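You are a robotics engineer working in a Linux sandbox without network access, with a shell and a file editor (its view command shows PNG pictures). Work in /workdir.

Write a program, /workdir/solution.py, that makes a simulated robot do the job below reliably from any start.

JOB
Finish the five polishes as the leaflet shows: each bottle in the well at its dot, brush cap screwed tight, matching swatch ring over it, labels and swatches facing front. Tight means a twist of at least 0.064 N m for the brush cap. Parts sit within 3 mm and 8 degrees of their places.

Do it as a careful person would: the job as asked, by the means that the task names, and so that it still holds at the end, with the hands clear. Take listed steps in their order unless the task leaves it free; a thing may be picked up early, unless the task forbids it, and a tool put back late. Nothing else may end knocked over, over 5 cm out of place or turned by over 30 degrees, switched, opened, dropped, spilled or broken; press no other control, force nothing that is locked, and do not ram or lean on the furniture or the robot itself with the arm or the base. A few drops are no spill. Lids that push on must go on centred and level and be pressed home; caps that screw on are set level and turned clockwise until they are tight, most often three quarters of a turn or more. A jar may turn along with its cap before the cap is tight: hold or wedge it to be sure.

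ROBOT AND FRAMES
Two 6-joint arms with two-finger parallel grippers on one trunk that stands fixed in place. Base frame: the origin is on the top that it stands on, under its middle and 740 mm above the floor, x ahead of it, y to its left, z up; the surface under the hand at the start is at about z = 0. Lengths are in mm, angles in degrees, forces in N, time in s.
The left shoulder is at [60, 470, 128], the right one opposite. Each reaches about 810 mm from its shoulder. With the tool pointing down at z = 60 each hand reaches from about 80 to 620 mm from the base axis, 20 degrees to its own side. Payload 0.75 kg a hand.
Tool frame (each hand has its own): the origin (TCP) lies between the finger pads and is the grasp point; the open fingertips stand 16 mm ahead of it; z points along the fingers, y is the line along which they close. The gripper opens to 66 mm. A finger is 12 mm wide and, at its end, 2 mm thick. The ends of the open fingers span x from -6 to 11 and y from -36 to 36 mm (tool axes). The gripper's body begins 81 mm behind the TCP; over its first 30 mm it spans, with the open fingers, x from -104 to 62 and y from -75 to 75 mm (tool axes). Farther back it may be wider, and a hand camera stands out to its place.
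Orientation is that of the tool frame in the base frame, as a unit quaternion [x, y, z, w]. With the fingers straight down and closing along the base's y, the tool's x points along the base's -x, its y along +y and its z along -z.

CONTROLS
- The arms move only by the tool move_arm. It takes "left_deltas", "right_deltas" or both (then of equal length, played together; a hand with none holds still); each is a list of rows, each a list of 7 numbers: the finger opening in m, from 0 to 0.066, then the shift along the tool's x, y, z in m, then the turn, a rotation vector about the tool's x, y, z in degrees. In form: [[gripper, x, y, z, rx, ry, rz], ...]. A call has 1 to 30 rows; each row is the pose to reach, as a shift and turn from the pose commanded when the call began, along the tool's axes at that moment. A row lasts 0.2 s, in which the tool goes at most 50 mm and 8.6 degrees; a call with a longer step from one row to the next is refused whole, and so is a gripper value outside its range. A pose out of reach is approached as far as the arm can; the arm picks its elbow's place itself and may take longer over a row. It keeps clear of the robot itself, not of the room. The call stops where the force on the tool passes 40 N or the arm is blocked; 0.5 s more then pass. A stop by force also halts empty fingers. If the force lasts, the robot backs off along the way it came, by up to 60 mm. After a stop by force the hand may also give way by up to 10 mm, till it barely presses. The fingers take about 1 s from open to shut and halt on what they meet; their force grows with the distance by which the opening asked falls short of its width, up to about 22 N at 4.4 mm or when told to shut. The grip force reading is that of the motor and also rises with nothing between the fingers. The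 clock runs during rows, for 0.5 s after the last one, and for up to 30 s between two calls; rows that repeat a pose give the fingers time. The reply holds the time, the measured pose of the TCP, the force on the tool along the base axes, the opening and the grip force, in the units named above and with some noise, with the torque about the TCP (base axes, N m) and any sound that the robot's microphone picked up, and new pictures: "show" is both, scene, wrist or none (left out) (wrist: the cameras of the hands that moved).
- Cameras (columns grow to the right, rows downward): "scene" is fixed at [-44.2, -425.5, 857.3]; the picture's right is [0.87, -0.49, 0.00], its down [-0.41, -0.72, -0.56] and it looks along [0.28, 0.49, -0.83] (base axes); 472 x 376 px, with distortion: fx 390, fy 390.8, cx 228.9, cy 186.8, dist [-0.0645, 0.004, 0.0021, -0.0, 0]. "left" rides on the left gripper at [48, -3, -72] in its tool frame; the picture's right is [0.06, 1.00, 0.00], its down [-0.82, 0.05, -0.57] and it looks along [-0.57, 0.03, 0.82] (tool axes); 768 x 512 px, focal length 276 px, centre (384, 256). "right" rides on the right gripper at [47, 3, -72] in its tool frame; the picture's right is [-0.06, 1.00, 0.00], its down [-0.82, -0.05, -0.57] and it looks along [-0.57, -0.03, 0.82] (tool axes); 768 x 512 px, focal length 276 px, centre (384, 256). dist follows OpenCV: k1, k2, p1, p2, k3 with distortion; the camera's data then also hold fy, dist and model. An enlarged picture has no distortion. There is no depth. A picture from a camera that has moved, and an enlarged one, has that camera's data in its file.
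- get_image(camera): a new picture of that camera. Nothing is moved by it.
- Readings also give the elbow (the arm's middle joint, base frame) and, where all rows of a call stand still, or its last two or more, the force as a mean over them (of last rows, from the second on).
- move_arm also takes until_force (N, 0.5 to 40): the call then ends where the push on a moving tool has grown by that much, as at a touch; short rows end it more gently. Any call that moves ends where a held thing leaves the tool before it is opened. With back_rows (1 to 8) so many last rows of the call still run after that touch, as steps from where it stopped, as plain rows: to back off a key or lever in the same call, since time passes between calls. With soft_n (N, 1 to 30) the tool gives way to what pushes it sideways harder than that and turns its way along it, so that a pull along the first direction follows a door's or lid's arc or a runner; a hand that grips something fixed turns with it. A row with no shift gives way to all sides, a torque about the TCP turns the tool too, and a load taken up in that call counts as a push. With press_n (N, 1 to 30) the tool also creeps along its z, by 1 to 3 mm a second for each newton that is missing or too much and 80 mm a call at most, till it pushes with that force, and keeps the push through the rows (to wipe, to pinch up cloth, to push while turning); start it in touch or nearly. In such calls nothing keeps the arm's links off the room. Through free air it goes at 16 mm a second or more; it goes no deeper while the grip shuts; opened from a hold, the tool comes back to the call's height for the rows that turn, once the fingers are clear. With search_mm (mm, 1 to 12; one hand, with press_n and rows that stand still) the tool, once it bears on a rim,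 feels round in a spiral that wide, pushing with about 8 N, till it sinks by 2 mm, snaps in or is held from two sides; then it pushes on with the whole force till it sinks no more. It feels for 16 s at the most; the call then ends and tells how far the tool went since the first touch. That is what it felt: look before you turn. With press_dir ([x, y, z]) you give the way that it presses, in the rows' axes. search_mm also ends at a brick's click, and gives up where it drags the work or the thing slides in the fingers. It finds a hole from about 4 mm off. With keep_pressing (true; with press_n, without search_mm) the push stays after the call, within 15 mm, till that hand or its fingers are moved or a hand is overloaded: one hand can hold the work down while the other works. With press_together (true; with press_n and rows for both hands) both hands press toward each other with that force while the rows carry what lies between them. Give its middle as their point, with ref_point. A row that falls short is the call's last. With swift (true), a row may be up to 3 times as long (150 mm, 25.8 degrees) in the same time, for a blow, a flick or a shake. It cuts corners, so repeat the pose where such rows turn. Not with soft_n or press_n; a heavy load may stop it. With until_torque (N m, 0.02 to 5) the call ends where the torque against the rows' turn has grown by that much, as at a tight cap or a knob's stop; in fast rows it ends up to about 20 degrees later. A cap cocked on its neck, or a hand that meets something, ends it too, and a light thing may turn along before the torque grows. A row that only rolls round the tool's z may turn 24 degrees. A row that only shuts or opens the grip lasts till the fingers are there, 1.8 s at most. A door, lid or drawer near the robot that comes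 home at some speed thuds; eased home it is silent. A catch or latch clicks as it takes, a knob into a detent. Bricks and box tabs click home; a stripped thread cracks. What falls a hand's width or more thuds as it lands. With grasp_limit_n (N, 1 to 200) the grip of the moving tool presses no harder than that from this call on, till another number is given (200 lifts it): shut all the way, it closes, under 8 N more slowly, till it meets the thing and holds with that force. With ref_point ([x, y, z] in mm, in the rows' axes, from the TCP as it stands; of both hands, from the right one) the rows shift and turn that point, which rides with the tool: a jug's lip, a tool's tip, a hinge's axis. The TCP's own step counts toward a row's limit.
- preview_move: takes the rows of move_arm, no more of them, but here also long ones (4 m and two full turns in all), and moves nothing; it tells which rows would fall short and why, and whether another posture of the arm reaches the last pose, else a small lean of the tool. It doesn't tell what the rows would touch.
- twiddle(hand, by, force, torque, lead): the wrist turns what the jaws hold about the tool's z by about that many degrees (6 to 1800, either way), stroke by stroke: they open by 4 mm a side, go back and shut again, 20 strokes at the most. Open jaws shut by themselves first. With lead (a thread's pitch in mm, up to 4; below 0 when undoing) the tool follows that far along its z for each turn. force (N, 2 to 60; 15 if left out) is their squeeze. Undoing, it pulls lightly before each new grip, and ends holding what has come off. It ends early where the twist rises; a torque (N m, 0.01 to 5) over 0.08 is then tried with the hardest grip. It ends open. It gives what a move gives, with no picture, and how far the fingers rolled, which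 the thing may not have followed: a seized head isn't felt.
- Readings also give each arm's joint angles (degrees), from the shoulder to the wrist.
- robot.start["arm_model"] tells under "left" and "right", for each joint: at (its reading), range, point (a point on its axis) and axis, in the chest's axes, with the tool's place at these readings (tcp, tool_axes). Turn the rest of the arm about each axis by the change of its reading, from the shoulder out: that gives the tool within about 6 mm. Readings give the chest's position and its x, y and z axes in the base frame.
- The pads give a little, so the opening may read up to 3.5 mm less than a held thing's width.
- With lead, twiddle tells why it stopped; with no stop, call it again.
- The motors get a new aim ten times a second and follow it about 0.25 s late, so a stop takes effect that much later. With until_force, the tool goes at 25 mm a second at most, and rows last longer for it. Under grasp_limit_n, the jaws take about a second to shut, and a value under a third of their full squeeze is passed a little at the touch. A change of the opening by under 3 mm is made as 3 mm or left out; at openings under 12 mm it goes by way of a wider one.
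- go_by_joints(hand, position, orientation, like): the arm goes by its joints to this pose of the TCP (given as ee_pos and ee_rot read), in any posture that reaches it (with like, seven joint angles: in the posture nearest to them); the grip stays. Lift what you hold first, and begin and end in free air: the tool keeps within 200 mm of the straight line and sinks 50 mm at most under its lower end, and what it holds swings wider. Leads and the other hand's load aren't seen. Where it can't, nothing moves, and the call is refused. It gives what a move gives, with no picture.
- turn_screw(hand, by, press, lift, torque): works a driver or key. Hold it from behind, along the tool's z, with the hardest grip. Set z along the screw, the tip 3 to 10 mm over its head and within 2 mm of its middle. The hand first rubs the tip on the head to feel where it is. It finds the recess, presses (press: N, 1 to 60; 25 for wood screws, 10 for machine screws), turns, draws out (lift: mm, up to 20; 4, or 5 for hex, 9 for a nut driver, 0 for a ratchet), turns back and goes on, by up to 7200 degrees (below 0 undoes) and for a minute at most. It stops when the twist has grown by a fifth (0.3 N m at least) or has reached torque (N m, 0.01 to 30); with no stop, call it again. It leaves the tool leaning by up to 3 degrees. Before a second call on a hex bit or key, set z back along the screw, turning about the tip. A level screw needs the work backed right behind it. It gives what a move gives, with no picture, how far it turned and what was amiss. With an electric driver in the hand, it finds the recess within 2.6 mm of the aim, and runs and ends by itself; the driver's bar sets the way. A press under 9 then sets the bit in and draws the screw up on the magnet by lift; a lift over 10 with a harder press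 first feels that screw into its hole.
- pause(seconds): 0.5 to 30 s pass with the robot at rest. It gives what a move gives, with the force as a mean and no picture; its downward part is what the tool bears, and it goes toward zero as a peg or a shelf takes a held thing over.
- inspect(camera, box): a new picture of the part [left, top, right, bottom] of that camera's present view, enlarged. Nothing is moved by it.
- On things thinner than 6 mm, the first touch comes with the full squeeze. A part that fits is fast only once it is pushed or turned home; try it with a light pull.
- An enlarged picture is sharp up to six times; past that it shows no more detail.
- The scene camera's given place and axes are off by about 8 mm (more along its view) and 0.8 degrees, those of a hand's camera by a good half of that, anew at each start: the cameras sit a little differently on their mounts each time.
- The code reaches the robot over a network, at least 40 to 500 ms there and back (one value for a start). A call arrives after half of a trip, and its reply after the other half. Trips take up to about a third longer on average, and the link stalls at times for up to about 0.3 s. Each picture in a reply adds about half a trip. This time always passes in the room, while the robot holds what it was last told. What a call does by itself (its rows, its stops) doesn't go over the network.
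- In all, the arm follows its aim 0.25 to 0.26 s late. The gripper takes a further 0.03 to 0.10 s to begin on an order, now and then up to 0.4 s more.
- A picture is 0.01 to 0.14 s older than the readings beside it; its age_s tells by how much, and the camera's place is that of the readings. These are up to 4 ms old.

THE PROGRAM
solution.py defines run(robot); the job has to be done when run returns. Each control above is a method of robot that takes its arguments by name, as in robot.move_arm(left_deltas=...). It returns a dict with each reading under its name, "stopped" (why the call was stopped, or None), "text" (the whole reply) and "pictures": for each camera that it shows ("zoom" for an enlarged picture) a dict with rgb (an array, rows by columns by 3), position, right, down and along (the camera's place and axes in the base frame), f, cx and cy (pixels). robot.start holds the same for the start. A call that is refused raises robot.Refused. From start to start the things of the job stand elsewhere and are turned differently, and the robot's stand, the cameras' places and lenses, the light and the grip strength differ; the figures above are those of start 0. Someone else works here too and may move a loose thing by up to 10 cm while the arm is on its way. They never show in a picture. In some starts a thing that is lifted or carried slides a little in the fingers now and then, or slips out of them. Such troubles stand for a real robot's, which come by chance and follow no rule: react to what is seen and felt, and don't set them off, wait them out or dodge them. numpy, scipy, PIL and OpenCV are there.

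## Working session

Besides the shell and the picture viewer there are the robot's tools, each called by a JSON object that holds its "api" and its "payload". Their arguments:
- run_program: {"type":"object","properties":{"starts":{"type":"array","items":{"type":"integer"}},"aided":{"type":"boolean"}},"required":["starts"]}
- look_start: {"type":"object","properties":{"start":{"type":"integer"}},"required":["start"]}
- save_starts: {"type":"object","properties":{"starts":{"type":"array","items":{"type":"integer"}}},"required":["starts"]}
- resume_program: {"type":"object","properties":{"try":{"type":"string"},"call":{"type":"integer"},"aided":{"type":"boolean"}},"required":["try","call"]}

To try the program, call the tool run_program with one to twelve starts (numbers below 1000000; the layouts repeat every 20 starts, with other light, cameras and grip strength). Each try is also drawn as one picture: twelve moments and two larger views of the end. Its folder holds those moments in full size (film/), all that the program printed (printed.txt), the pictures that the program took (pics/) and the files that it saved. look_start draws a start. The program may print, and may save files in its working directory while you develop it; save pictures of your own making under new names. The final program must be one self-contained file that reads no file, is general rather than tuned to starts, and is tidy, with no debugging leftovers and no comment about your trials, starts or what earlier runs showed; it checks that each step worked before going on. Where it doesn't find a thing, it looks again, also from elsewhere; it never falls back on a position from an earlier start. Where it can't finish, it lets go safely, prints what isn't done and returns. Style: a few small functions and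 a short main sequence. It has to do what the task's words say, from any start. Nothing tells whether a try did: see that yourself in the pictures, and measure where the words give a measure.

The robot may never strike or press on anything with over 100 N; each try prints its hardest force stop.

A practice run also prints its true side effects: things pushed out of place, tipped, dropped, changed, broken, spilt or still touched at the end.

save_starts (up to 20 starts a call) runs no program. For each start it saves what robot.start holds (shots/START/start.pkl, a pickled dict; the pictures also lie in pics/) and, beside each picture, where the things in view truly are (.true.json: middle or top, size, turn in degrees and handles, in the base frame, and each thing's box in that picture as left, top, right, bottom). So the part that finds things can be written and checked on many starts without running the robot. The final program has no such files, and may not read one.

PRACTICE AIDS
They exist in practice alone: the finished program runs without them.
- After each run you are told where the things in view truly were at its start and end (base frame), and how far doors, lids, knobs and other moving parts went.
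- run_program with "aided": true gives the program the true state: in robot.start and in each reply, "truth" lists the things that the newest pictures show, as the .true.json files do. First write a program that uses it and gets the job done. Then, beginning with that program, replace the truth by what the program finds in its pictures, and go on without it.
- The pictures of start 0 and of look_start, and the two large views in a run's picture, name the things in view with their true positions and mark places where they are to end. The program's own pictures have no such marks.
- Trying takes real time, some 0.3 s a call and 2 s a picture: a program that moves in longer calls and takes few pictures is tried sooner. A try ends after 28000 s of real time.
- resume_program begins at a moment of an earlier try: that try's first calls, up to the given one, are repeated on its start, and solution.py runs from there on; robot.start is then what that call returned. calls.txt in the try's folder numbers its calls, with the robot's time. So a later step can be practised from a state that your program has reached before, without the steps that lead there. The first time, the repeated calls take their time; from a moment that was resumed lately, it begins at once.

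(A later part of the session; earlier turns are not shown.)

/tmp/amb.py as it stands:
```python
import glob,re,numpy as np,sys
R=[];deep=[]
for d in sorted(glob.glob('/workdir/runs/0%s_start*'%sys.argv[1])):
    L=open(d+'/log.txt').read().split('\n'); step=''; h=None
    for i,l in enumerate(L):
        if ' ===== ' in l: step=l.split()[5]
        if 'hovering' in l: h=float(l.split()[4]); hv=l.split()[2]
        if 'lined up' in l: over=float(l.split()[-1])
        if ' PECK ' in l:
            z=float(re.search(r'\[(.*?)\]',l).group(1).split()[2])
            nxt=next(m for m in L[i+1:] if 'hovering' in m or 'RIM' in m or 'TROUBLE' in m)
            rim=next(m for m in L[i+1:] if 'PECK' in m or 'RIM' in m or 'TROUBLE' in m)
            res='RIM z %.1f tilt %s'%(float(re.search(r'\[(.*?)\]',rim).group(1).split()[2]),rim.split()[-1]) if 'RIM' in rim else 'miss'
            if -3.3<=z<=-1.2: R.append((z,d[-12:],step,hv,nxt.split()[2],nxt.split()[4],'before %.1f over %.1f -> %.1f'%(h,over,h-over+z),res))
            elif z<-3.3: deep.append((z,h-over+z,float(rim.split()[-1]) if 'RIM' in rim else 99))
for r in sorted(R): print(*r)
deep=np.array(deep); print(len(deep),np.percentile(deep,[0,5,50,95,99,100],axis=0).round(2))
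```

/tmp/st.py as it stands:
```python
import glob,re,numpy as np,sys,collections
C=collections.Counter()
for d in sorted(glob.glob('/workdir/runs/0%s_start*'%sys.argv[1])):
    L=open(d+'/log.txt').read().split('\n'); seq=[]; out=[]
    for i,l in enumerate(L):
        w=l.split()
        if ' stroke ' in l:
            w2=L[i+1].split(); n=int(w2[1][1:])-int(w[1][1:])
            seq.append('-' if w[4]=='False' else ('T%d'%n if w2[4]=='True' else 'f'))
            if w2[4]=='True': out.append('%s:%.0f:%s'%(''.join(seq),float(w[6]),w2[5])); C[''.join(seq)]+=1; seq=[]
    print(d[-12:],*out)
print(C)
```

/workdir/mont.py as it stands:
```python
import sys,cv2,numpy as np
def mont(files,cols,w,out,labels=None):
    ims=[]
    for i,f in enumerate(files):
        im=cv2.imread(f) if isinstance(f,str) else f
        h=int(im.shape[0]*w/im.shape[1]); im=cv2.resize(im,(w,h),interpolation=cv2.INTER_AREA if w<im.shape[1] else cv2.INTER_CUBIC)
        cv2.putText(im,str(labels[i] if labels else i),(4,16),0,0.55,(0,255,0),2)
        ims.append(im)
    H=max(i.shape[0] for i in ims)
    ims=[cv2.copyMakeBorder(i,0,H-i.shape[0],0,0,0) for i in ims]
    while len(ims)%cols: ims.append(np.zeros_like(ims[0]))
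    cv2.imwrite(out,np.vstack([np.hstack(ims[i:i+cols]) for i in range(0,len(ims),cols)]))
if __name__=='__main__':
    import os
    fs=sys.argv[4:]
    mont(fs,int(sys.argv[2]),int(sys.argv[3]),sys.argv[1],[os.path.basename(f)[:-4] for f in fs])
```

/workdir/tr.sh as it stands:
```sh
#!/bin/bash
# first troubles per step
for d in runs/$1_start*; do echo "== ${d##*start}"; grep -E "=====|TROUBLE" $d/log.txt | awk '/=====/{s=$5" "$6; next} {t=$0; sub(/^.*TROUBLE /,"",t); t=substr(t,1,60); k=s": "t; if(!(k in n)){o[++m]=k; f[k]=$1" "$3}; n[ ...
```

{"api": "run_program", "payload": {"starts": [428,429,430,431,432,433,436,437,438,442,444,447]}}

```text
start 428: the program ran to its end; ended at 1271 s after 815 calls; force stops 0; side effects: none; picture: runs/033_start428/film.png
truly, at the start (base frame, mm): house color rack middle [285.0, 40.0, 11.0], turned -96.0 degrees; house polish bottle middle [266.0, 430.0, 30.0], turned -89.0 degrees; house polish bottle middle [258.0, 363.0, 30.0], turned -103.0 degrees; house polish bottle middle [255.0, 295.0, 30.0], turned -92.0 degrees; house polish bottle middle [334.0, 391.0, 30.0], turned -100.0 degrees; house polish bottle middle [338.0, 335.0, 30.0], turned 124.0 degrees; swatch ring middle [261.0, -168.0, 19.0], turned -90.0 degrees; swatch ring middle [261.0, -214.0, 19.0], turned -90.0 degrees; swatch ring middle [261.0, -260.0, 19.0], turned -90.0 degrees; swatch ring middle [261.0, -306.0, 19.0], turned -90.0 degrees; swatch ring middle [261.0, -352.0, 19.0], turned -90.0 degrees; brush cap middle [357.0, -161.0, 15.0], turned 10.0 degrees; brush cap middle [330.0, -214.0, 41.0], turned -90.0 degrees; brush cap middle [330.0, -260.0, 41.0], turned -90.0 degrees; brush cap middle [330.0, -306.0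, 41.0], turned -90.0 degrees; brush cap middle [330.0, -352.0, 41.0], turned -90.0 degrees
truly, at the end (base frame, mm): house color rack middle [285.0, 40.0, 11.0], turned -97.0 degrees; house polish bottle middle [292.0, 39.0, 33.0], turned -98.0 degrees; house polish bottle middle [279.0, -76.0, 33.0], turned -96.0 degrees; house polish bottle middle [304.0, 155.0, 33.0], turned -97.0 degrees; house polish bottle middle [298.0, 96.0, 33.0], turned -97.0 degrees; house polish bottle middle [284.0, -19.0, 33.0], turned -97.0 degrees; swatch ring middle [283.0, -19.0, 58.0], turned -93.0 degrees; swatch ring middle [302.0, 155.0, 58.0], turned -99.0 degrees; swatch ring middle [277.0, -76.0, 58.0], turned -97.0 degrees; swatch ring middle [291.0, 40.0, 58.0], turned -99.0 degrees; swatch ring middle [297.0, 97.0, 58.0], turned -95.0 degrees; brush cap middle [279.0, -76.0, 48.0], turned 83.0 degrees; brush cap middle [304.0, 155.0, 48.0], turned -99.0 degrees; brush cap middle [298.0, 96.0, 48.0], turned -119.0 degrees; brush cap middle [292.0, 39.0, 48.0], turned -62.0 degrees; brush cap middle [284.0, -19.0, 48.0], turned -38.0 degrees

start 429: the program ran to its end; ended at 1102 s after 766 calls; force stops 0; side effects: none; picture: runs/033_start429/film.png
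truly, at the start (base frame, mm): house color rack middle [336.0, 67.0, 11.0], turned -94.0 degrees; house polish bottle middle [265.0, 439.0, 30.0], turned -90.0 degrees; house polish bottle middle [256.0, 371.0, 30.0], turned -104.0 degrees; house polish bottle middle [265.0, 310.0, 30.0], turned -32.0 degrees; house polish bottle middle [336.0, 408.0, 30.0], turned 64.0 degrees; house polish bottle middle [323.0, 328.0, 30.0], turned -87.0 degrees; swatch ring middle [277.0, -159.0, 19.0], turned -89.0 degrees; swatch ring middle [277.0, -205.0, 19.0], turned -89.0 degrees; swatch ring middle [278.0, -251.0, 19.0], turned -89.0 degrees; swatch ring middle [278.0, -297.0, 19.0], turned -89.0 degrees; swatch ring middle [279.0, -343.0, 19.0], turned -89.0 degrees; brush cap middle [346.0, -159.0, 41.0], turned -89.0 degrees; brush cap middle [346.0, -205.0, 41.0], turned -89.0 degrees; brush cap middle [347.0, -251.0, 41.0], turned -89.0 degrees; brush cap middle [347.0, -297.0, 41.0], turned -89.0 degrees; brush cap middle [348.0, -343.0, 41.0], turned -89.0 degrees
truly, at the end (base frame, mm): house color rack middle [337.0, 66.0, 11.0], turned -94.0 degrees; house polish bottle middle [344.0, 65.0, 33.0], turned -94.0 degrees; house polish bottle middle [336.0, -51.0, 33.0], turned -97.0 degrees; house polish bottle middle [351.0, 180.0, 33.0], turned -94.0 degrees; house polish bottle middle [347.0, 123.0, 33.0], turned -94.0 degrees; house polish bottle middle [339.0, 7.0, 33.0], turned -96.0 degrees; swatch ring middle [338.0, 8.0, 58.0], turned -95.0 degrees; swatch ring middle [349.0, 181.0, 58.0], turned -95.0 degrees; swatch ring middle [334.0, -50.0, 58.0], turned -95.0 degrees; swatch ring middle [342.0, 65.0, 58.0], turned -97.0 degrees; swatch ring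 middle [345.0, 123.0, 58.0], turned -92.0 degrees; brush cap middle [351.0, 180.0, 48.0], turned -97.0 degrees; brush cap middle [347.0, 123.0, 48.0], turned -92.0 degrees; brush cap middle [344.0, 65.0, 48.0], turned -99.0 degrees; brush cap middle [339.0, 7.0, 48.0], turned -62.0 degrees; brush cap middle [336.0, -51.0, 48.0], turned -81.0 degrees

start 430: the program ran to its end; ended at 1170 s after 751 calls; force stops 0; side effects: none; picture: runs/033_start430/film.png
truly, at the start (base frame, mm): house color rack middle [313.0, 59.0, 11.0], turned -72.0 degrees; house polish bottle middle [284.0, 428.0, 30.0], turned -83.0 degrees; house polish bottle middle [274.0, 351.0, 30.0], turned 5.0 degrees; house polish bottle middle [288.0, 292.0, 30.0], turned -86.0 degrees; house polish bottle middle [356.0, 397.0, 30.0], turned -94.0 degrees; house polish bottle middle [356.0, 326.0, 30.0], turned -80.0 degrees; swatch ring middle [255.0, -169.0, 19.0], turned -88.0 degrees; swatch ring middle [256.0, -215.0, 19.0], turned -88.0 degrees; swatch ring middle [258.0, -261.0, 19.0], turned -88.0 degrees; swatch ring middle [260.0, -307.0, 19.0], turned -88.0 degrees; swatch ring middle [261.0, -373.0, 19.0], turned -171.0 degrees; brush cap middle [323.0, -166.0, 41.0], turned -88.0 degrees; brush cap middle [325.0, -212.0, 41.0], turned -88.0 degrees; brush cap middle [327.0, -258.0, 41.0], turned -88.0 degrees; brush cap middle [329.0, -304.0, 41.0], turned -88.0 degrees; brush cap middle [330.0, -350.0, 41.0], turned -88.0 degrees
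truly, at the end (base frame, mm): house color rack middle [313.0, 59.0, 11.0], turned -72.0 degrees; house polish bottle middle [320.0, 62.0, 33.0], turned -72.0 degrees; house polish bottle middle [355.0, -49.0, 33.0], turned -73.0 degrees; house polish bottle middle [284.0, 171.0, 33.0], turned -72.0 degrees; house polish bottle middle [302.0, 116.0, 33.0], turned -72.0 degrees; house polish bottle middle [337.0, 7.0, 33.0], turned -73.0 degrees; swatch ring middle [336.0, 7.0, 58.0], turned -74.0 degrees; swatch ring middle [282.0, 171.0, 58.0], turned -73.0 degrees; swatch ring middle [354.0, -49.0, 58.0], turned -71.0 degrees; swatch ring middle [318.0, 60.0, 58.0], turned -73.0 degrees; swatch ring middle [300.0, 115.0, 58.0], turned -73.0 degrees; brush cap middle [284.0, 171.0, 48.0], turned -30.0 degrees; brush cap middle [302.0, 116.0, 48.0], turned -93.0 degrees; brush cap middle [320.0, 62.0, 48.0], turned -77.0 degrees; brush cap middle [337.0, 7.0, 48.0], turned -68.0 degrees; brush cap middle [355.0, -49.0, 48.0], turned -33.0 degrees

start 431: the program ran to its end; ended at 1360 s after 792 calls; force stops 0; side effects: none; picture: runs/033_start431/film.png
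truly, at the start (base frame, mm): house color rack middle [273.0, 50.0, 11.0], turned -96.0 degrees; house polish bottle middle [289.0, 457.0, 30.0], turned -106.0 degrees; house polish bottle middle [281.0, 398.0, 30.0], turned 166.0 degrees; house polish bottle middle [239.0, 331.0, 30.0], turned -109.0 degrees; house polish bottle middle [354.0, 378.0, 30.0], turned 58.0 degrees; house polish bottle middle [327.0, 328.0, 30.0], turned -66.0 degrees; swatch ring middle [247.0, -160.0, 19.0], turned -90.0 degrees; swatch ring middle [247.0, -206.0, 19.0], turned -90.0 degrees; swatch ring middle [247.0, -252.0, 19.0], turned -90.0 degrees; swatch ring middle [247.0, -298.0, 19.0], turned -90.0 degrees; swatch ring middle [248.0, -344.0, 19.0], turned -90.0 degrees; brush cap middle [316.0, -160.0, 41.0], turned -90.0 degrees; brush cap middle [316.0, -206.0, 41.0], turned -90.0 degrees; brush cap middle [316.0, -252.0, 41.0], turned -90.0 degrees; brush cap middle [316.0, -298.0, 41.0], turned -90.0 degrees; brush cap middle [316.0, -344.0, 41.0], turned -90.0 degrees
truly, at the end (base frame, mm): house color rack middle [273.0, 50.0, 11.0], turned -96.0 degrees; house polish bottle middle [279.0, 49.0, 33.0], turned -99.0 degrees; house polish bottle middle [268.0, -66.0, 33.0], turned -98.0 degrees; house polish bottle middle [291.0, 164.0, 33.0], turned -99.0 degrees; house polish bottle middle [285.0, 107.0, 33.0], turned -98.0 degrees; house polish bottle middle [273.0, -9.0, 33.0], turned -99.0 degrees; swatch ring middle [272.0, -9.0, 58.0], turned -97.0 degrees; swatch ring middle [290.0, 164.0, 58.0], turned -97.0 degrees; swatch ring middle [267.0, -66.0, 58.0], turned -95.0 degrees; swatch ring middle [277.0, 49.0, 58.0], turned -98.0 degrees; swatch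 ring middle [284.0, 107.0, 58.0], turned -95.0 degrees; brush cap middle [291.0, 164.0, 48.0], turned -105.0 degrees; brush cap middle [285.0, 107.0, 48.0], turned 7.0 degrees; brush cap middle [279.0, 49.0, 48.0], turned -86.0 degrees; brush cap middle [273.0, -9.0, 48.0], turned -64.0 degrees; brush cap middle [268.0, -66.0, 48.0], turned -84.0 degrees

start 432: the program ran to its end; ended at 1259 s after 812 calls; force stops 0; side effects: none; picture: runs/033_start432/film.png
truly, at the start (base frame, mm): house color rack middle [328.0, -14.0, 11.0], turned -82.0 degrees; house polish bottle middle [340.0, 394.0, 30.0], turned -91.0 degrees; house polish bottle middle [329.0, 327.0, 30.0], turned -105.0 degrees; house polish bottle middle [324.0, 259.0, 30.0], turned -94.0 degrees; house polish bottle middle [406.0, 352.0, 30.0], turned -102.0 degrees; house polish bottle middle [396.0, 282.0, 30.0], turned -88.0 degrees; swatch ring middle [311.0, -218.0, 19.0], turned -90.0 degrees; swatch ring middle [311.0, -264.0, 19.0], turned -90.0 degrees; swatch ring middle [311.0, -310.0, 19.0], turned -90.0 degrees; swatch ring middle [311.0, -356.0, 19.0], turned -90.0 degrees; swatch ring middle [311.0, -402.0, 19.0], turned -90.0 degrees; brush cap middle [352.0, -229.0, 15.0], turned 87.0 degrees; brush cap middle [380.0, -264.0, 41.0], turned -90.0 degrees; brush cap middle [380.0, -310.0, 41.0], turned -90.0 degrees; brush cap middle [380.0, -356.0, 41.0], turned -90.0 degrees; brush cap middle [380.0, -402.0, 41.0], turned -90.0 degrees
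truly, at the end (base frame, mm): house color rack middle [328.0, -14.0, 11.0], turned -82.0 degrees; house polish bottle middle [334.0, -12.0, 33.0], turned -82.0 degrees; house polish bottle middle [352.0, -127.0, 33.0], turned -83.0 degrees; house polish bottle middle [318.0, 102.0, 33.0], turned -84.0 degrees; house polish bottle middle [327.0, 45.0, 33.0], turned -82.0 degrees; house polish bottle middle [343.0, -70.0, 33.0], turned -83.0 degrees; swatch ring middle [342.0, -71.0, 58.0], turned -84.0 degrees; swatch ring middle [316.0, 102.0, 58.0], turned -83.0 degrees; swatch ring middle [350.0, -127.0, 58.0], turned -82.0 degrees; swatch ring middle [333.0, -13.0, 58.0], turned -82.0 degrees; swatch ring middle [325.0, 44.0, 58.0], turned -85.0 degrees; brush cap middle [352.0, -127.0, 48.0], turned -83.0 degrees; brush cap middle [318.0, 102.0, 48.0], turned -76.0 degrees; brush cap middle [327.0, 45.0, 48.0], turned 16.0 degrees; brush cap middle [334.0, -12.0, 48.0], turned -44.0 degrees; brush cap middle [343.0, -70.0, 48.0], turned -106.0 degrees

start 433: the program ran to its end; ended at 1247 s after 770 calls; force stops 0; side effects: none; picture: runs/033_start433/film.png
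truly, at the start (base frame, mm): house color rack middle [336.0, 41.0, 11.0], turned -88.0 degrees; house polish bottle middle [261.0, 419.0, 30.0], turned -84.0 degrees; house polish bottle middle [259.0, 351.0, 30.0], turned -98.0 degrees; house polish bottle middle [259.0, 300.0, 30.0], turned -25.0 degrees; house polish bottle middle [332.0, 385.0, 30.0], turned -95.0 degrees; house polish bottle middle [330.0, 314.0, 30.0], turned -81.0 degrees; swatch ring middle [263.0, -163.0, 19.0], turned -88.0 degrees; swatch ring middle [265.0, -209.0, 19.0], turned -88.0 degrees; swatch ring middle [267.0, -255.0, 19.0], turned -88.0 degrees; swatch ring middle [269.0, -301.0, 19.0], turned -88.0 degrees; swatch ring middle [271.0, -347.0, 19.0], turned -88.0 degrees; brush cap middle [332.0, -160.0, 41.0], turned -88.0 degrees; brush cap middle [334.0, -206.0, 41.0], turned -88.0 degrees; brush cap middle [336.0, -252.0, 41.0], turned -88.0 degrees; brush cap middle [337.0, -298.0, 41.0], turned -88.0 degrees; brush cap middle [339.0, -344.0, 41.0], turned -88.0 degrees
truly, at the end (base frame, mm): house color rack middle [336.0, 41.0, 11.0], turned -88.0 degrees; house polish bottle middle [342.0, 42.0, 33.0], turned -87.0 degrees; house polish bottle middle [347.0, -74.0, 33.0], turned -88.0 degrees; house polish bottle middle [337.0, 157.0, 33.0], turned -90.0 degrees; house polish bottle middle [340.0, 99.0, 33.0], turned -88.0 degrees; house polish bottle middle [346.0, -16.0, 33.0], turned -88.0 degrees; swatch ring middle [344.0, -16.0, 58.0], turned -91.0 degrees; swatch ring middle [336.0, 156.0, 58.0], turned -89.0 degrees; swatch ring middle [345.0, -75.0, 58.0], turned -84.0 degrees; swatch ring middle [340.0, 43.0, 58.0], turned -86.0 degrees; swatch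 ring middle [339.0, 98.0, 58.0], turned -84.0 degrees; brush cap middle [337.0, 157.0, 48.0], turned -53.0 degrees; brush cap middle [340.0, 99.0, 48.0], turned -108.0 degrees; brush cap middle [342.0, 42.0, 48.0], turned -121.0 degrees; brush cap middle [346.0, -16.0, 48.0], turned -63.0 degrees; brush cap middle [347.0, -74.0, 48.0], turned -92.0 degrees

start 436: the program ran to its end; ended at 1340 s after 818 calls; force stops 0; side effects: none; picture: runs/033_start436/film.png
truly, at the start (base frame, mm): house color rack middle [324.0, -60.0, 11.0], turned 90.0 degrees; house polish bottle middle [309.0, 331.0, 30.0], turned -82.0 degrees; house polish bottle middle [309.0, 263.0, 30.0], turned -96.0 degrees; house polish bottle middle [330.0, 206.0, 30.0], turned -173.0 degrees; house polish bottle middle [381.0, 300.0, 30.0], turned -93.0 degrees; house polish bottle middle [398.0, 237.0, 30.0], turned 15.0 degrees; swatch ring middle [292.0, -269.0, 19.0], turned -87.0 degrees; swatch ring middle [295.0, -315.0, 19.0], turned -87.0 degrees; swatch ring middle [298.0, -361.0, 19.0], turned -87.0 degrees; swatch ring middle [301.0, -407.0, 19.0], turned -87.0 degrees; swatch ring middle [295.0, -464.0, 19.0], turned -166.0 degrees; brush cap middle [361.0, -265.0, 41.0], turned -87.0 degrees; brush cap middle [364.0, -311.0, 41.0], turned -87.0 degrees; brush cap middle [367.0, -357.0, 41.0], turned -87.0 degrees; brush cap middle [369.0, -403.0, 41.0], turned -87.0 degrees; brush cap middle [372.0, -449.0, 41.0], turned -87.0 degrees
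truly, at the end (base frame, mm): house color rack middle [324.0, -60.0, 11.0], turned 90.0 degrees; house polish bottle middle [318.0, -59.0, 33.0], turned 90.0 degrees; house polish bottle middle [318.0, 56.0, 33.0], turned 88.0 degrees; house polish bottle middle [317.0, -176.0, 33.0], turned 87.0 degrees; house polish bottle middle [317.0, -118.0, 33.0], turned 87.0 degrees; house polish bottle middle [319.0, -1.0, 33.0], turned 90.0 degrees; swatch ring middle [321.0, 0.0, 58.0], turned 88.0 degrees; swatch ring middle [319.0, -175.0, 58.0], turned 89.0 degrees; swatch ring middle [321.0, 56.0, 58.0], turned 87.0 degrees; swatch ring middle [320.0, -58.0, 58.0], turned 90.0 degrees; swatch ring middle [320.0, -118.0, 58.0], turned 88.0 degrees; brush cap middle [318.0, 56.0, 48.0], turned -83.0 degrees; brush cap middle [319.0, -1.0, 48.0], turned -43.0 degrees; brush cap middle [318.0, -59.0, 48.0], turned -56.0 degrees; brush cap middle [317.0, -118.0, 48.0], turned -71.0 degrees; brush cap middle [317.0, -176.0, 48.0], turned -49.0 degrees

start 437: the program ran to its end; ended at 1285 s after 839 calls; force stops 0; side effects: none; picture: runs/033_start437/film.png
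truly, at the start (base frame, mm): house color rack middle [352.0, -22.0, 11.0], turned -91.0 degrees; house polish bottle middle [306.0, 329.0, 30.0], turned -82.0 degrees; house polish bottle middle [307.0, 253.0, 30.0], turned 7.0 degrees; house polish bottle middle [311.0, 193.0, 30.0], turned -85.0 degrees; house polish bottle middle [377.0, 298.0, 30.0], turned -93.0 degrees; house polish bottle middle [379.0, 227.0, 30.0], turned -79.0 degrees; swatch ring middle [331.0, -257.0, 19.0], turned -93.0 degrees; swatch ring middle [329.0, -303.0, 19.0], turned -93.0 degrees; swatch ring middle [326.0, -349.0, 19.0], turned -93.0 degrees; swatch ring middle [324.0, -395.0, 19.0], turned -93.0 degrees; swatch ring middle [319.0, -456.0, 19.0], turned 104.0 degrees; brush cap middle [400.0, -261.0, 41.0], turned -93.0 degrees; brush cap middle [398.0, -307.0, 41.0], turned -93.0 degrees; brush cap middle [395.0, -353.0, 41.0], turned -93.0 degrees; brush cap middle [419.0, -403.0, 15.0], turned -97.0 degrees; brush cap middle [390.0, -445.0, 41.0], turned -93.0 degrees
truly, at the end (base frame, mm): house color rack middle [352.0, -22.0, 11.0], turned -91.0 degrees; house polish bottle middle [358.0, -22.0, 33.0], turned -94.0 degrees; house polish bottle middle [357.0, -137.0, 33.0], turned -91.0 degrees; house polish bottle middle [360.0, 94.0, 33.0], turned -94.0 degrees; house polish bottle middle [359.0, 36.0, 33.0], turned -94.0 degrees; house polish bottle middle [357.0, -80.0, 33.0], turned -94.0 degrees; swatch ring middle [356.0, -79.0, 58.0], turned -94.0 degrees; swatch ring middle [358.0, 93.0, 58.0], turned -92.0 degrees; swatch ring middle [356.0, -137.0, 58.0], turned -93.0 degrees; swatch ring middle [357.0, -22.0, 58.0], turned -93.0 degrees; swatch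 ring middle [358.0, 37.0, 58.0], turned -92.0 degrees; brush cap middle [360.0, 94.0, 48.0], turned -98.0 degrees; brush cap middle [359.0, 36.0, 48.0], turned -20.0 degrees; brush cap middle [358.0, -22.0, 48.0], turned 44.0 degrees; brush cap middle [357.0, -137.0, 48.0], turned 166.0 degrees; brush cap middle [357.0, -80.0, 48.0], turned -137.0 degrees

start 438: the program ran to its end; ended at 1183 s after 846 calls; force stops 0; side effects: none; picture: runs/033_start438/film.png
truly, at the start (base frame, mm): house color rack middle [296.0, 63.0, 11.0], turned -98.0 degrees; house polish bottle middle [282.0, 413.0, 30.0], turned 6.0 degrees; house polish bottle middle [270.0, 364.0, 30.0], turned -95.0 degrees; house polish bottle middle [276.0, 297.0, 30.0], turned -84.0 degrees; house polish bottle middle [341.0, 403.0, 30.0], turned -92.0 degrees; house polish bottle middle [344.0, 332.0, 30.0], turned -78.0 degrees; swatch ring middle [248.0, -168.0, 19.0], turned -82.0 degrees; swatch ring middle [238.0, -214.0, 19.0], turned 85.0 degrees; swatch ring middle [261.0, -259.0, 19.0], turned -82.0 degrees; swatch ring middle [268.0, -305.0, 19.0], turned -82.0 degrees; swatch ring middle [275.0, -350.0, 19.0], turned -82.0 degrees; brush cap middle [316.0, -158.0, 41.0], turned -82.0 degrees; brush cap middle [323.0, -204.0, 41.0], turned -82.0 degrees; brush cap middle [330.0, -249.0, 41.0], turned -82.0 degrees; brush cap middle [336.0, -295.0, 41.0], turned -82.0 degrees; brush cap middle [343.0, -340.0, 41.0], turned -82.0 degrees
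truly, at the end (base frame, mm): house color rack middle [296.0, 63.0, 11.0], turned -98.0 degrees; house polish bottle middle [303.0, 63.0, 33.0], turned -99.0 degrees; house polish bottle middle [285.0, -53.0, 33.0], turned -98.0 degrees; house polish bottle middle [318.0, 177.0, 33.0], turned -100.0 degrees; house polish bottle middle [310.0, 120.0, 33.0], turned -102.0 degrees; house polish bottle middle [294.0, 5.0, 33.0], turned -98.0 degrees; swatch ring middle [292.0, 4.0, 58.0], turned -96.0 degrees; swatch ring middle [315.0, 178.0, 58.0], turned -99.0 degrees; swatch ring middle [283.0, -51.0, 58.0], turned -99.0 degrees; swatch ring middle [301.0, 62.0, 58.0], turned -97.0 degrees; swatch ring middle [309.0, 120.0, 58.0], turned -99.0 degrees; brush cap middle [318.0, 177.0, 48.0], turned -40.0 degrees; brush cap middle [310.0, 120.0, 48.0], turned -39.0 degrees; brush cap middle [303.0, 63.0, 48.0], turned -99.0 degrees; brush cap middle [294.0, 5.0, 48.0], turned -23.0 degrees; brush cap middle [285.0, -53.0, 48.0], turned -65.0 degrees

start 442: the program ran to its end; ended at 1164 s after 736 calls; force stops 0; side effects: none; picture: runs/033_start442/film.png
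truly, at the start (base frame, mm): house color rack middle [340.0, -64.0, 11.0], turned -92.0 degrees; house polish bottle middle [312.0, 347.0, 30.0], turned -84.0 degrees; house polish bottle middle [328.0, 281.0, 30.0], turned 111.0 degrees; house polish bottle middle [322.0, 201.0, 30.0], turned -53.0 degrees; house polish bottle middle [383.0, 314.0, 30.0], turned -95.0 degrees; house polish bottle middle [382.0, 243.0, 30.0], turned -81.0 degrees; swatch ring middle [311.0, -268.0, 19.0], turned -90.0 degrees; swatch ring middle [311.0, -314.0, 19.0], turned -90.0 degrees; swatch ring middle [311.0, -360.0, 19.0], turned -90.0 degrees; swatch ring middle [311.0, -406.0, 19.0], turned -90.0 degrees; swatch ring middle [311.0, -452.0, 19.0], turned -90.0 degrees; brush cap middle [380.0, -268.0, 41.0], turned -90.0 degrees; brush cap middle [380.0, -314.0, 41.0], turned -90.0 degrees; brush cap middle [380.0, -360.0, 41.0], turned -90.0 degrees; brush cap middle [411.0, -391.0, 15.0], turned -99.0 degrees; brush cap middle [380.0, -452.0, 41.0], turned -90.0 degrees
truly, at the end (base frame, mm): house color rack middle [340.0, -64.0, 11.0], turned -92.0 degrees; house polish bottle middle [347.0, -63.0, 33.0], turned -92.0 degrees; house polish bottle middle [343.0, -180.0, 33.0], turned -94.0 degrees; house polish bottle middle [349.0, 52.0, 33.0], turned -95.0 degrees; house polish bottle middle [348.0, -5.0, 33.0], turned -94.0 degrees; house polish bottle middle [345.0, -121.0, 33.0], turned -92.0 degrees; swatch ring middle [344.0, -120.0, 58.0], turned -91.0 degrees; swatch ring middle [348.0, 53.0, 58.0], turned -92.0 degrees; swatch ring middle [342.0, -179.0, 58.0], turned -91.0 degrees; swatch ring middle [346.0, -62.0, 58.0], turned -91.0 degrees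; swatch ring middle [347.0, -5.0, 58.0], turned -94.0 degrees; brush cap middle [349.0, 52.0, 48.0], turned -151.0 degrees; brush cap middle [348.0, -5.0, 48.0], turned -73.0 degrees; brush cap middle [347.0, -63.0, 48.0], turned -60.0 degrees; brush cap middle [343.0, -180.0, 48.0], turned 97.0 degrees; brush cap middle [345.0, -121.0, 48.0], turned -46.0 degrees

start 444: the program ran to its end; ended at 1316 s after 805 calls; force stops 0; side effects: none; picture: runs/033_start444/film.png
truly, at the start (base frame, mm): house color rack middle [226.0, 19.0, 11.0], turned 87.0 degrees; house polish bottle middle [219.0, 402.0, 30.0], turned -91.0 degrees; house polish bottle middle [212.0, 316.0, 30.0], turned -74.0 degrees; house polish bottle middle [203.0, 267.0, 30.0], turned -94.0 degrees; house polish bottle middle [285.0, 361.0, 30.0], turned -102.0 degrees; house polish bottle middle [276.0, 257.0, 30.0], turned 17.0 degrees; swatch ring middle [218.0, -215.0, 19.0], turned -92.0 degrees; swatch ring middle [217.0, -261.0, 19.0], turned -92.0 degrees; swatch ring middle [215.0, -307.0, 19.0], turned -92.0 degrees; swatch ring middle [213.0, -353.0, 19.0], turned -92.0 degrees; swatch ring middle [212.0, -399.0, 19.0], turned -92.0 degrees; brush cap middle [287.0, -217.0, 41.0], turned -92.0 degrees; brush cap middle [286.0, -263.0, 41.0], turned -92.0 degrees; brush cap middle [284.0, -309.0, 41.0], turned -92.0 degrees; brush cap middle [256.0, -358.0, 15.0], turned -100.0 degrees; brush cap middle [281.0, -401.0, 41.0], turned -92.0 degrees
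truly, at the end (base frame, mm): house color rack middle [226.0, 19.0, 11.0], turned 87.0 degrees; house polish bottle middle [220.0, 20.0, 33.0], turned 87.0 degrees; house polish bottle middle [226.0, 134.0, 33.0], turned 87.0 degrees; house polish bottle middle [213.0, -96.0, 33.0], turned 86.0 degrees; house polish bottle middle [217.0, -38.0, 33.0], turned 88.0 degrees; house polish bottle middle [222.0, 78.0, 33.0], turned 87.0 degrees; swatch ring middle [224.0, 77.0, 58.0], turned 84.0 degrees; swatch ring middle [215.0, -97.0, 58.0], turned 88.0 degrees; swatch ring middle [228.0, 134.0, 58.0], turned 87.0 degrees; swatch ring middle [222.0, 19.0, 58.0], turned 87.0 degrees; swatch ring middle [220.0, -38.0, 58.0], turned 86.0 degrees; brush cap middle [226.0, 135.0, 48.0], turned -33.0 degrees; brush cap middle [222.0, 78.0, 48.0], turned -72.0 degrees; brush cap middle [220.0, 20.0, 48.0], turned -58.0 degrees; brush cap middle [213.0, -96.0, 48.0], turned 46.0 degrees; brush cap middle [217.0, -38.0, 48.0], turned -43.0 degrees

start 447: the program ran to its end; ended at 1631 s after 952 calls; force stops 0; side effects: none; picture: runs/033_start447/film.png
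truly, at the start (base frame, mm): house color rack middle [400.0, 6.0, 11.0], turned 85.0 degrees; house polish bottle middle [308.0, 376.0, 30.0], turned 169.0 degrees; house polish bottle middle [314.0, 307.0, 30.0], turned -108.0 degrees; house polish bottle middle [305.0, 240.0, 30.0], turned -97.0 degrees; house polish bottle middle [392.0, 329.0, 30.0], turned -105.0 degrees; house polish bottle middle [379.0, 259.0, 30.0], turned -91.0 degrees; swatch ring middle [296.0, -219.0, 19.0], turned -86.0 degrees; swatch ring middle [299.0, -265.0, 19.0], turned -86.0 degrees; swatch ring middle [303.0, -310.0, 19.0], turned -86.0 degrees; swatch ring middle [306.0, -356.0, 19.0], turned -86.0 degrees; swatch ring middle [309.0, -402.0, 19.0], turned -86.0 degrees; brush cap middle [365.0, -214.0, 41.0], turned -86.0 degrees; brush cap middle [368.0, -260.0, 41.0], turned -86.0 degrees; brush cap middle [371.0, -306.0, 41.0], turned -86.0 degrees; brush cap middle [344.0, -357.0, 15.0], turned 85.0 degrees; brush cap middle [378.0, -397.0, 41.0], turned -86.0 degrees
truly, at the end (base frame, mm): house color rack middle [401.0, 6.0, 11.0], turned 85.0 degrees; house polish bottle middle [394.0, 7.0, 33.0], turned 85.0 degrees; house polish bottle middle [405.0, 121.0, 33.0], turned 84.0 degrees; house polish bottle middle [384.0, -109.0, 33.0], turned 83.0 degrees; house polish bottle middle [389.0, -51.0, 33.0], turned 85.0 degrees; house polish bottle middle [400.0, 64.0, 33.0], turned 85.0 degrees; swatch ring middle [402.0, 64.0, 58.0], turned 83.0 degrees; swatch ring middle [386.0, -109.0, 58.0], turned 82.0 degrees; swatch ring middle [407.0, 121.0, 58.0], turned 85.0 degrees; swatch ring middle [395.0, 6.0, 58.0], turned 83.0 degrees; swatch ring middle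 [390.0, -52.0, 58.0], turned 84.0 degrees; brush cap middle [405.0, 121.0, 48.0], turned -48.0 degrees; brush cap middle [400.0, 64.0, 48.0], turned -21.0 degrees; brush cap middle [394.0, 7.0, 48.0], turned -54.0 degrees; brush cap middle [384.0, -109.0, 48.0], turned -70.0 degrees; brush cap middle [389.0, -51.0, 48.0], turned -59.0 degrees
```

```bash
cd /workdir && cp -r src src_bak_033 && ./tr.sh 033 && python3 /tmp/st.py 33 | tail -40; python3 /tmp/amb.py 33 | tail -20
```

```text
== 428
  466 v69 seat_cap yellow: the cap does not slip over the neck x1
== 429
  230 v35 stand_bottle red: the rack is not as it was x1
  490 v80 seat_cap pink: the gold cap does not go in x1
== 430
== 431
  620 v85 seat_cap pink: the cap does not slip over the neck x1
== 432
  85 v16 stand_bottle pink: the pink bottle is no longer where it was x1
  559 v86 seat_cap purple: the cap does not slip over the neck x1
== 433
  159 v24 stand_bottle teal: stopped in row 5 (left hand): the held thing left the tool;  x1
== 436
  335 v47 seat_cap pink: the cap has not slipped over the neck x1
  574 v82 seat_cap yellow: the cap has not slipped over the neck x1
  695 v103 seat_cap red: the cap has not slipped over the neck x1
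== 437
  488 v79 seat_cap teal: the cap does not slip over the neck x1
== 438
  540 v91 seat_cap pink: the cap does not slip over the neck x1
== 442
== 444
  1142 v126 hang_ring teal: the rack is not as it was x2
== 447
  467 v60 seat_cap purple: the cap does not slip over the neck x1
033_start428 --T1:27:0.26 --T2:16:0.21 --T1:19:0.23 --T1:25:0.24 --T1:9:0.12
033_start429 --T1:32:0.27 --T1:12:0.15 --T1:21:0.13 --T1:33:0.17 --T1:18:0.26
033_start430 --T1:21:0.23 --T1:24:0.18 --T1:15:0.21 --T1:33:0.21 --T1:29:0.24
033_start431 --T1:14:0.20 --T1:18:0.24 --T1:42:0.18 --T1:15:0.16 --fT2:-141:0.11
033_start432 --T1:26:0.16 --T1:22:0.25 --T1:25:0.28 --T1:9:0.15 --T1:19:0.24
033_start433 --T1:10:0.16 --T1:18:0.20 --T1:19:0.25 --T1:15:0.23 --T1:7:0.18
033_start436 --T1:29:0.11 --T1:15:0.19 --T1:10:0.20 --T1:13:0.13 --T1:25:0.14
033_start437 --T1:19:0.22 --T1:20:0.18 --T1:15:0.13 --T1:19:0.19 --T1:32:0.22
033_start438 --T1:31:0.20 --T1:18:0.19 --T1:30:0.24 --T1:31:0.30 --T1:14:0.27
033_start442 --T1:26:0.16 --T1:28:0.25 --T1:17:0.27 --T1:13:0.13 --T1:19:0.25
033_start444 --T2:25:0.22 --T1:21:0.18 --T1:16:0.12 --T1:23:0.27 --T1:22:0.16
033_start447 --T1:19:0.17 --T1:43:0.14 --T1:13:0.24 --T1:19:0.15 --T1:19:0.25
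Counter({'--T1': 57, '--T2': 2, '--fT2': 1})
-2.65 033_start436 red v99 v100 -3.25 before 8.8 over 7.8 -> -1.7 RIM z 9.8 tilt 11.28
-1.75 033_start436 red v95 v96 4.75 before 10.2 over 8.8 -> -0.3 miss
-1.59 033_start438 pink v77 v78 4.75 before 10.5 over 7.8 -> 1.1 miss
-1.45 033_start447 teal v78 v79 3.75 before 7.2 over 5.9 -> -0.1 miss
-1.44 033_start430 pink v72 v73 3.50 before 10.5 over 4.7 -> 4.4 miss
-1.43 033_start436 pink v53 v54 9.00 before 4.5 over 3.2 -> -0.1 miss
-1.43 033_start442 purple v77 v78 5.00 before 11.0 over 8.3 -> 1.2 miss
-1.37 033_start442 red v59 v60 9.00 before 15.5 over 11.6 -> 2.6 miss
-1.35 033_start432 purple v72 v73 5.00 before 8.0 over 4.5 -> 2.1 miss
-1.33 033_start433 teal v72 v73 4.75 before 4.5 over 6.6 -> -3.5 miss
-1.29 033_start444 yellow v67 v68 5.75 before 10.0 over 6.5 -> 2.2 miss
58 [[ -5.81 -12.43   0.12]
 [ -5.42 -10.02   0.15]
 [ -4.58  -4.75   0.57]
 [ -3.75   0.49   1.12]
 [ -3.58   1.48   6.54]
 [ -3.41   1.77  12.8 ]]
```

```bash
cd /workdir && for d in runs/033_start*; do echo "$d: $(cat $d/printed.txt | head -3)"; grep -h TEXT $d/log.txt | head -4; done
```

```text
runs/033_start428: 
runs/033_start429: 
runs/033_start430: 
runs/033_start431: 
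runs/033_start432: 
runs/033_start433: 
runs/033_start436: 
runs/033_start437: 
runs/033_start438: 
runs/033_start442: 
runs/033_start444: 
runs/033_start447: 
```

```bash
cd /workdir && grep -n -B14 -A12 "TROUBLE" runs/033_start444/log.txt | cut -c1-200 | head -90; echo; grep -n -B8 -A8 "rack is not" runs/033_start429/log.txt | cut -c1-200
```

```text
523-1090 c678 v120 lowered 26 [-0.42  0.53  1.01] [5.5, 23.7, 1.2]
524-1093 c679 v120 lowered -1 [-0.55  1.19  2.1 ] [0.6, 11.5, 13.7]
525-1109 c688 v123 see rack 0.94 [ 0.55  0.58 -0.85  0.13 -0.1  -0.03]
526-1109 c688 v123 RING 0.74 1.00 [-0.46 -0.26  0.74 -0.06  0.08 -1.25]
527-1109 c688 v123 ===== hang_ring teal
528-1109 c688 v123 PLAN teal ring 1 21.80 right lean 0.00 [ 36.28  -4.6  138.7    1.59  44.33  37.05]
529-1119 c692 v124 see teal ring 0.76 [-0.8  -2.64 -0.06 -0.47  0.05 -5.57]
530-1122 c694 v124 settle 1 [1.25 0.48 0.85]
531-1123 c695 v124 surround [-0.26 -0.13 -0.78]
532-1123 c695 v124 settle 0 [0.26 0.13 0.78]
533-1125 c696 v124 gap 25.90 [ 0.14 -0.14  0.88 -0.04  0.03  0.22]
534-1126 c697 v124 END 14.55 [219.51  16.53  45.89] 0.00 [  72.29   45.83   59.      1.48   73.8  -102.08]
535-1134 c700 v125 in hand teal ring 0.80 0.80 [-0.17  0.01  0.77 -1.43 -0.07  1.61]
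536-1134 c700 v125 see gold cap 0.07 [ 1.16  1.06  0.1   0.29 -0.92  1.56]
537:1142 c703 v126 TROUBLE the rack is not as it was
538-1144 c705 v126 ===== hang_ring teal
539-1144 c705 v126 END 15.91 [218.1   16.37  45.3 ] 0.00 [  71.86   46.14   58.71    2.91   74.16 -101.29]
540-1150 c708 v127 in hand teal ring 0.78 0.78 [ 0.    0.08  0.01 -0.02 -0.14  0.76]
541-1150 c708 v127 see gold cap 0.17 [ 0.8   0.84  0.12  0.71  0.29 -0.43]
542:1158 c711 v128 TROUBLE the rack is not as it was
543-1160 c713 v128 ===== hang_ring teal
544-1160 c713 v128 END 20.32 [218.16  15.92  45.3 ] 0.00 [  71.83   46.17   58.67    2.9    74.3  -100.53]
545-1167 c716 v129 in hand teal ring 0.82 0.82 [ 0.   -0.09 -0.04 -0.08 -0.05  0.24]
546-1167 c716 v129 see gold cap 0.56 [ 1.57  1.06  0.39  0.76 -0.44 -1.23]
547-1169 c717 v129 settle 0 [-0.03 -0.04 -0.01]
548-1170 c718 v129 lowered 26 [0.44 0.37 1.61] [0.1, 3.6, 4.5]
549-1173 c719 v129 lowered -1 [1.15 1.32 4.19] [2.1, 6.6, 10.7]
550-1192 c729 v132 see rack 0.95 [ 1.07 -0.1   0.21  0.7  -0.18 -0.06]
551-1192 c729 v132 RING 0.87 1.00 [-0.03 -1.01  0.32 -0.23  0.05  2.12]
552-1192 c729 v132 ===== hang_ring yellow
553-1192 c729 v132 PLAN yellow ring 1 23.10 right lean 0.00 [ 23.91  -9.86 143.13   1.69  45.14  23.94]
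554-1202 c733 v133 see yellow ring 0.75 [ 0.15  0.22 -0.06 -0.04  0.01 -5.18]

108- 211 c145 v33 see red bottle 0.98 [-0.05  1.01 -1.33 -0.44 -0.01  0.34]
109- 214 c147 v33 settle 1 [-0.43 -0.89 -0.68]
110- 216 c148 v33 surround [-0.5  -0.74  0.9 ]
111- 216 c148 v33 settle 0 [ 0.5   0.74 -0.9 ]
112- 217 c149 v33 gap 29.10 [-1.05 -0.1  -0.03 -0.09 -0.03 -0.2 ]
113- 219 c150 v33 END 3.03 [365.64 177.01   9.34] 0.00 [-45.96  30.14  90.05   2.28  60.95 140.35]
114- 222 c152 v34 in hand red bottle 0.83 0.84 [ 0.1   0.21 -0.54  0.26  0.25 -0.04]
115- 222 c152 v34 see rack 0.44 [ 0.7   1.96  1.08 -0.02  0.02  0.64]
116: 230 c155 v35 TROUBLE the rack is not as it was
117- 232 c157 v35 ===== stand_bottle red
118- 232 c157 v35 END 3.06 [367.34 176.     9.3 ] 0.00 [-45.7   30.39  89.55   1.86  61.24 140.61]
119- 239 c160 v36 in hand red bottle 0.86 0.86 [-0.03 -0.04  0.02 -0.08  0.03  0.11]
120- 239 c160 v36 see rack 0.84 [-1.09 -2.35 -0.3  -0.05 -0.29 -0.15]
121- 242 c163 v36 settle 2 [ 0.5  -0.04  0.48]
122- 244 c164 v36 lowered 2.70 [-0.28  0.51 -0.37] [1.9, -1.9, 3.6]
123- 245 c165 v36 lowered -2 [-0.27  0.33  3.43] [1.5, -1.7, 9.8]
124- 249 c169 v37 see rack 0.91 [ 0.25 -0.44  0.34  0.27  0.24  0.06]
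```

View /workdir/runs/033_start444/film.png

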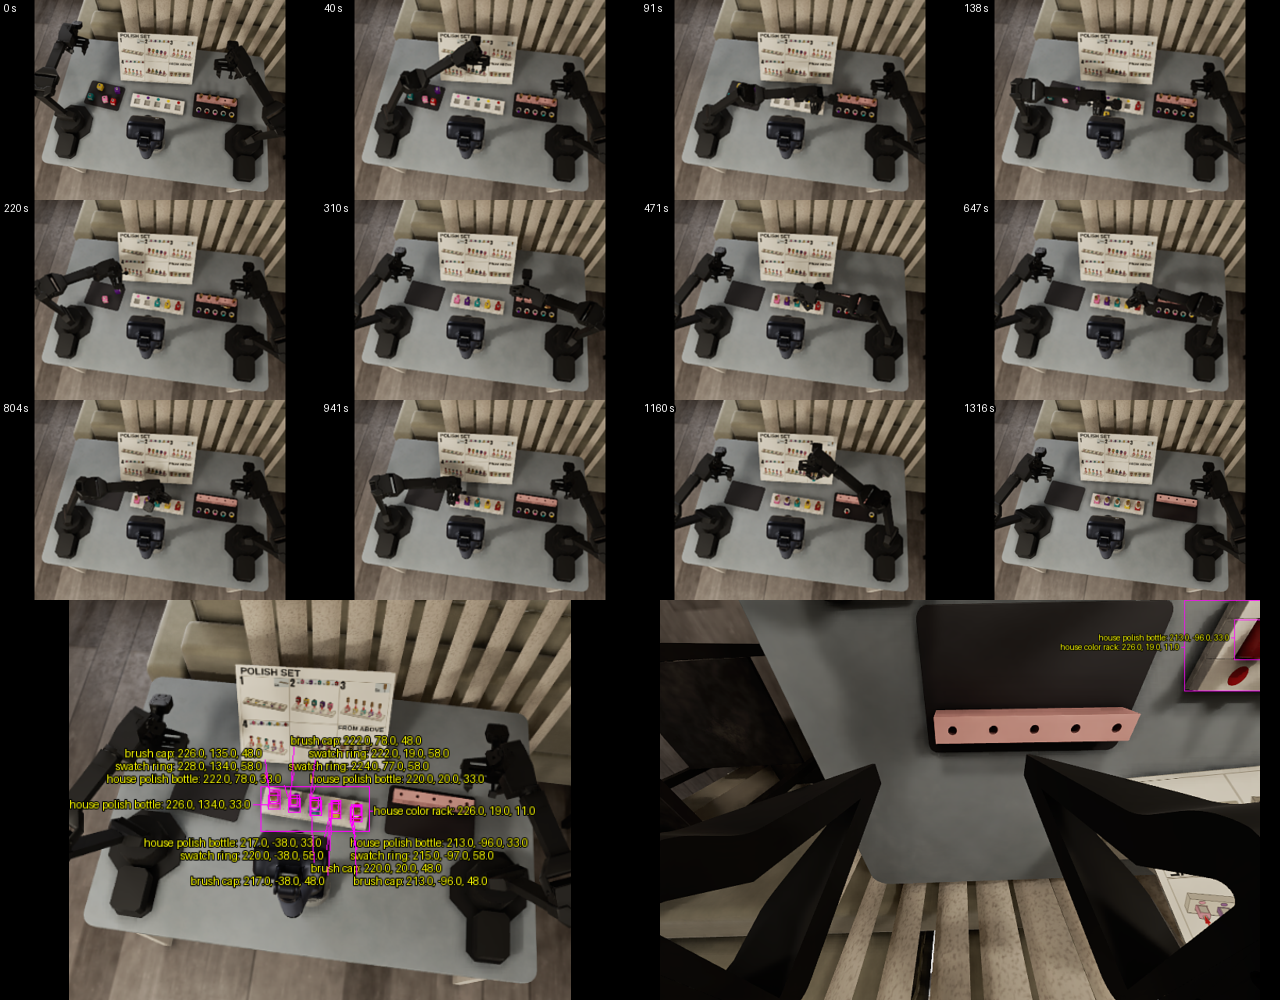

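```bash
cd /workdir && python3 mont.py /tmp/a.png 2 640 runs/033_start444/v125.jpg runs/033_start444/v127.jpg runs/033_start444/v129.jpg runs/033_start429/v034.jpg
```

```text
(no output)
```

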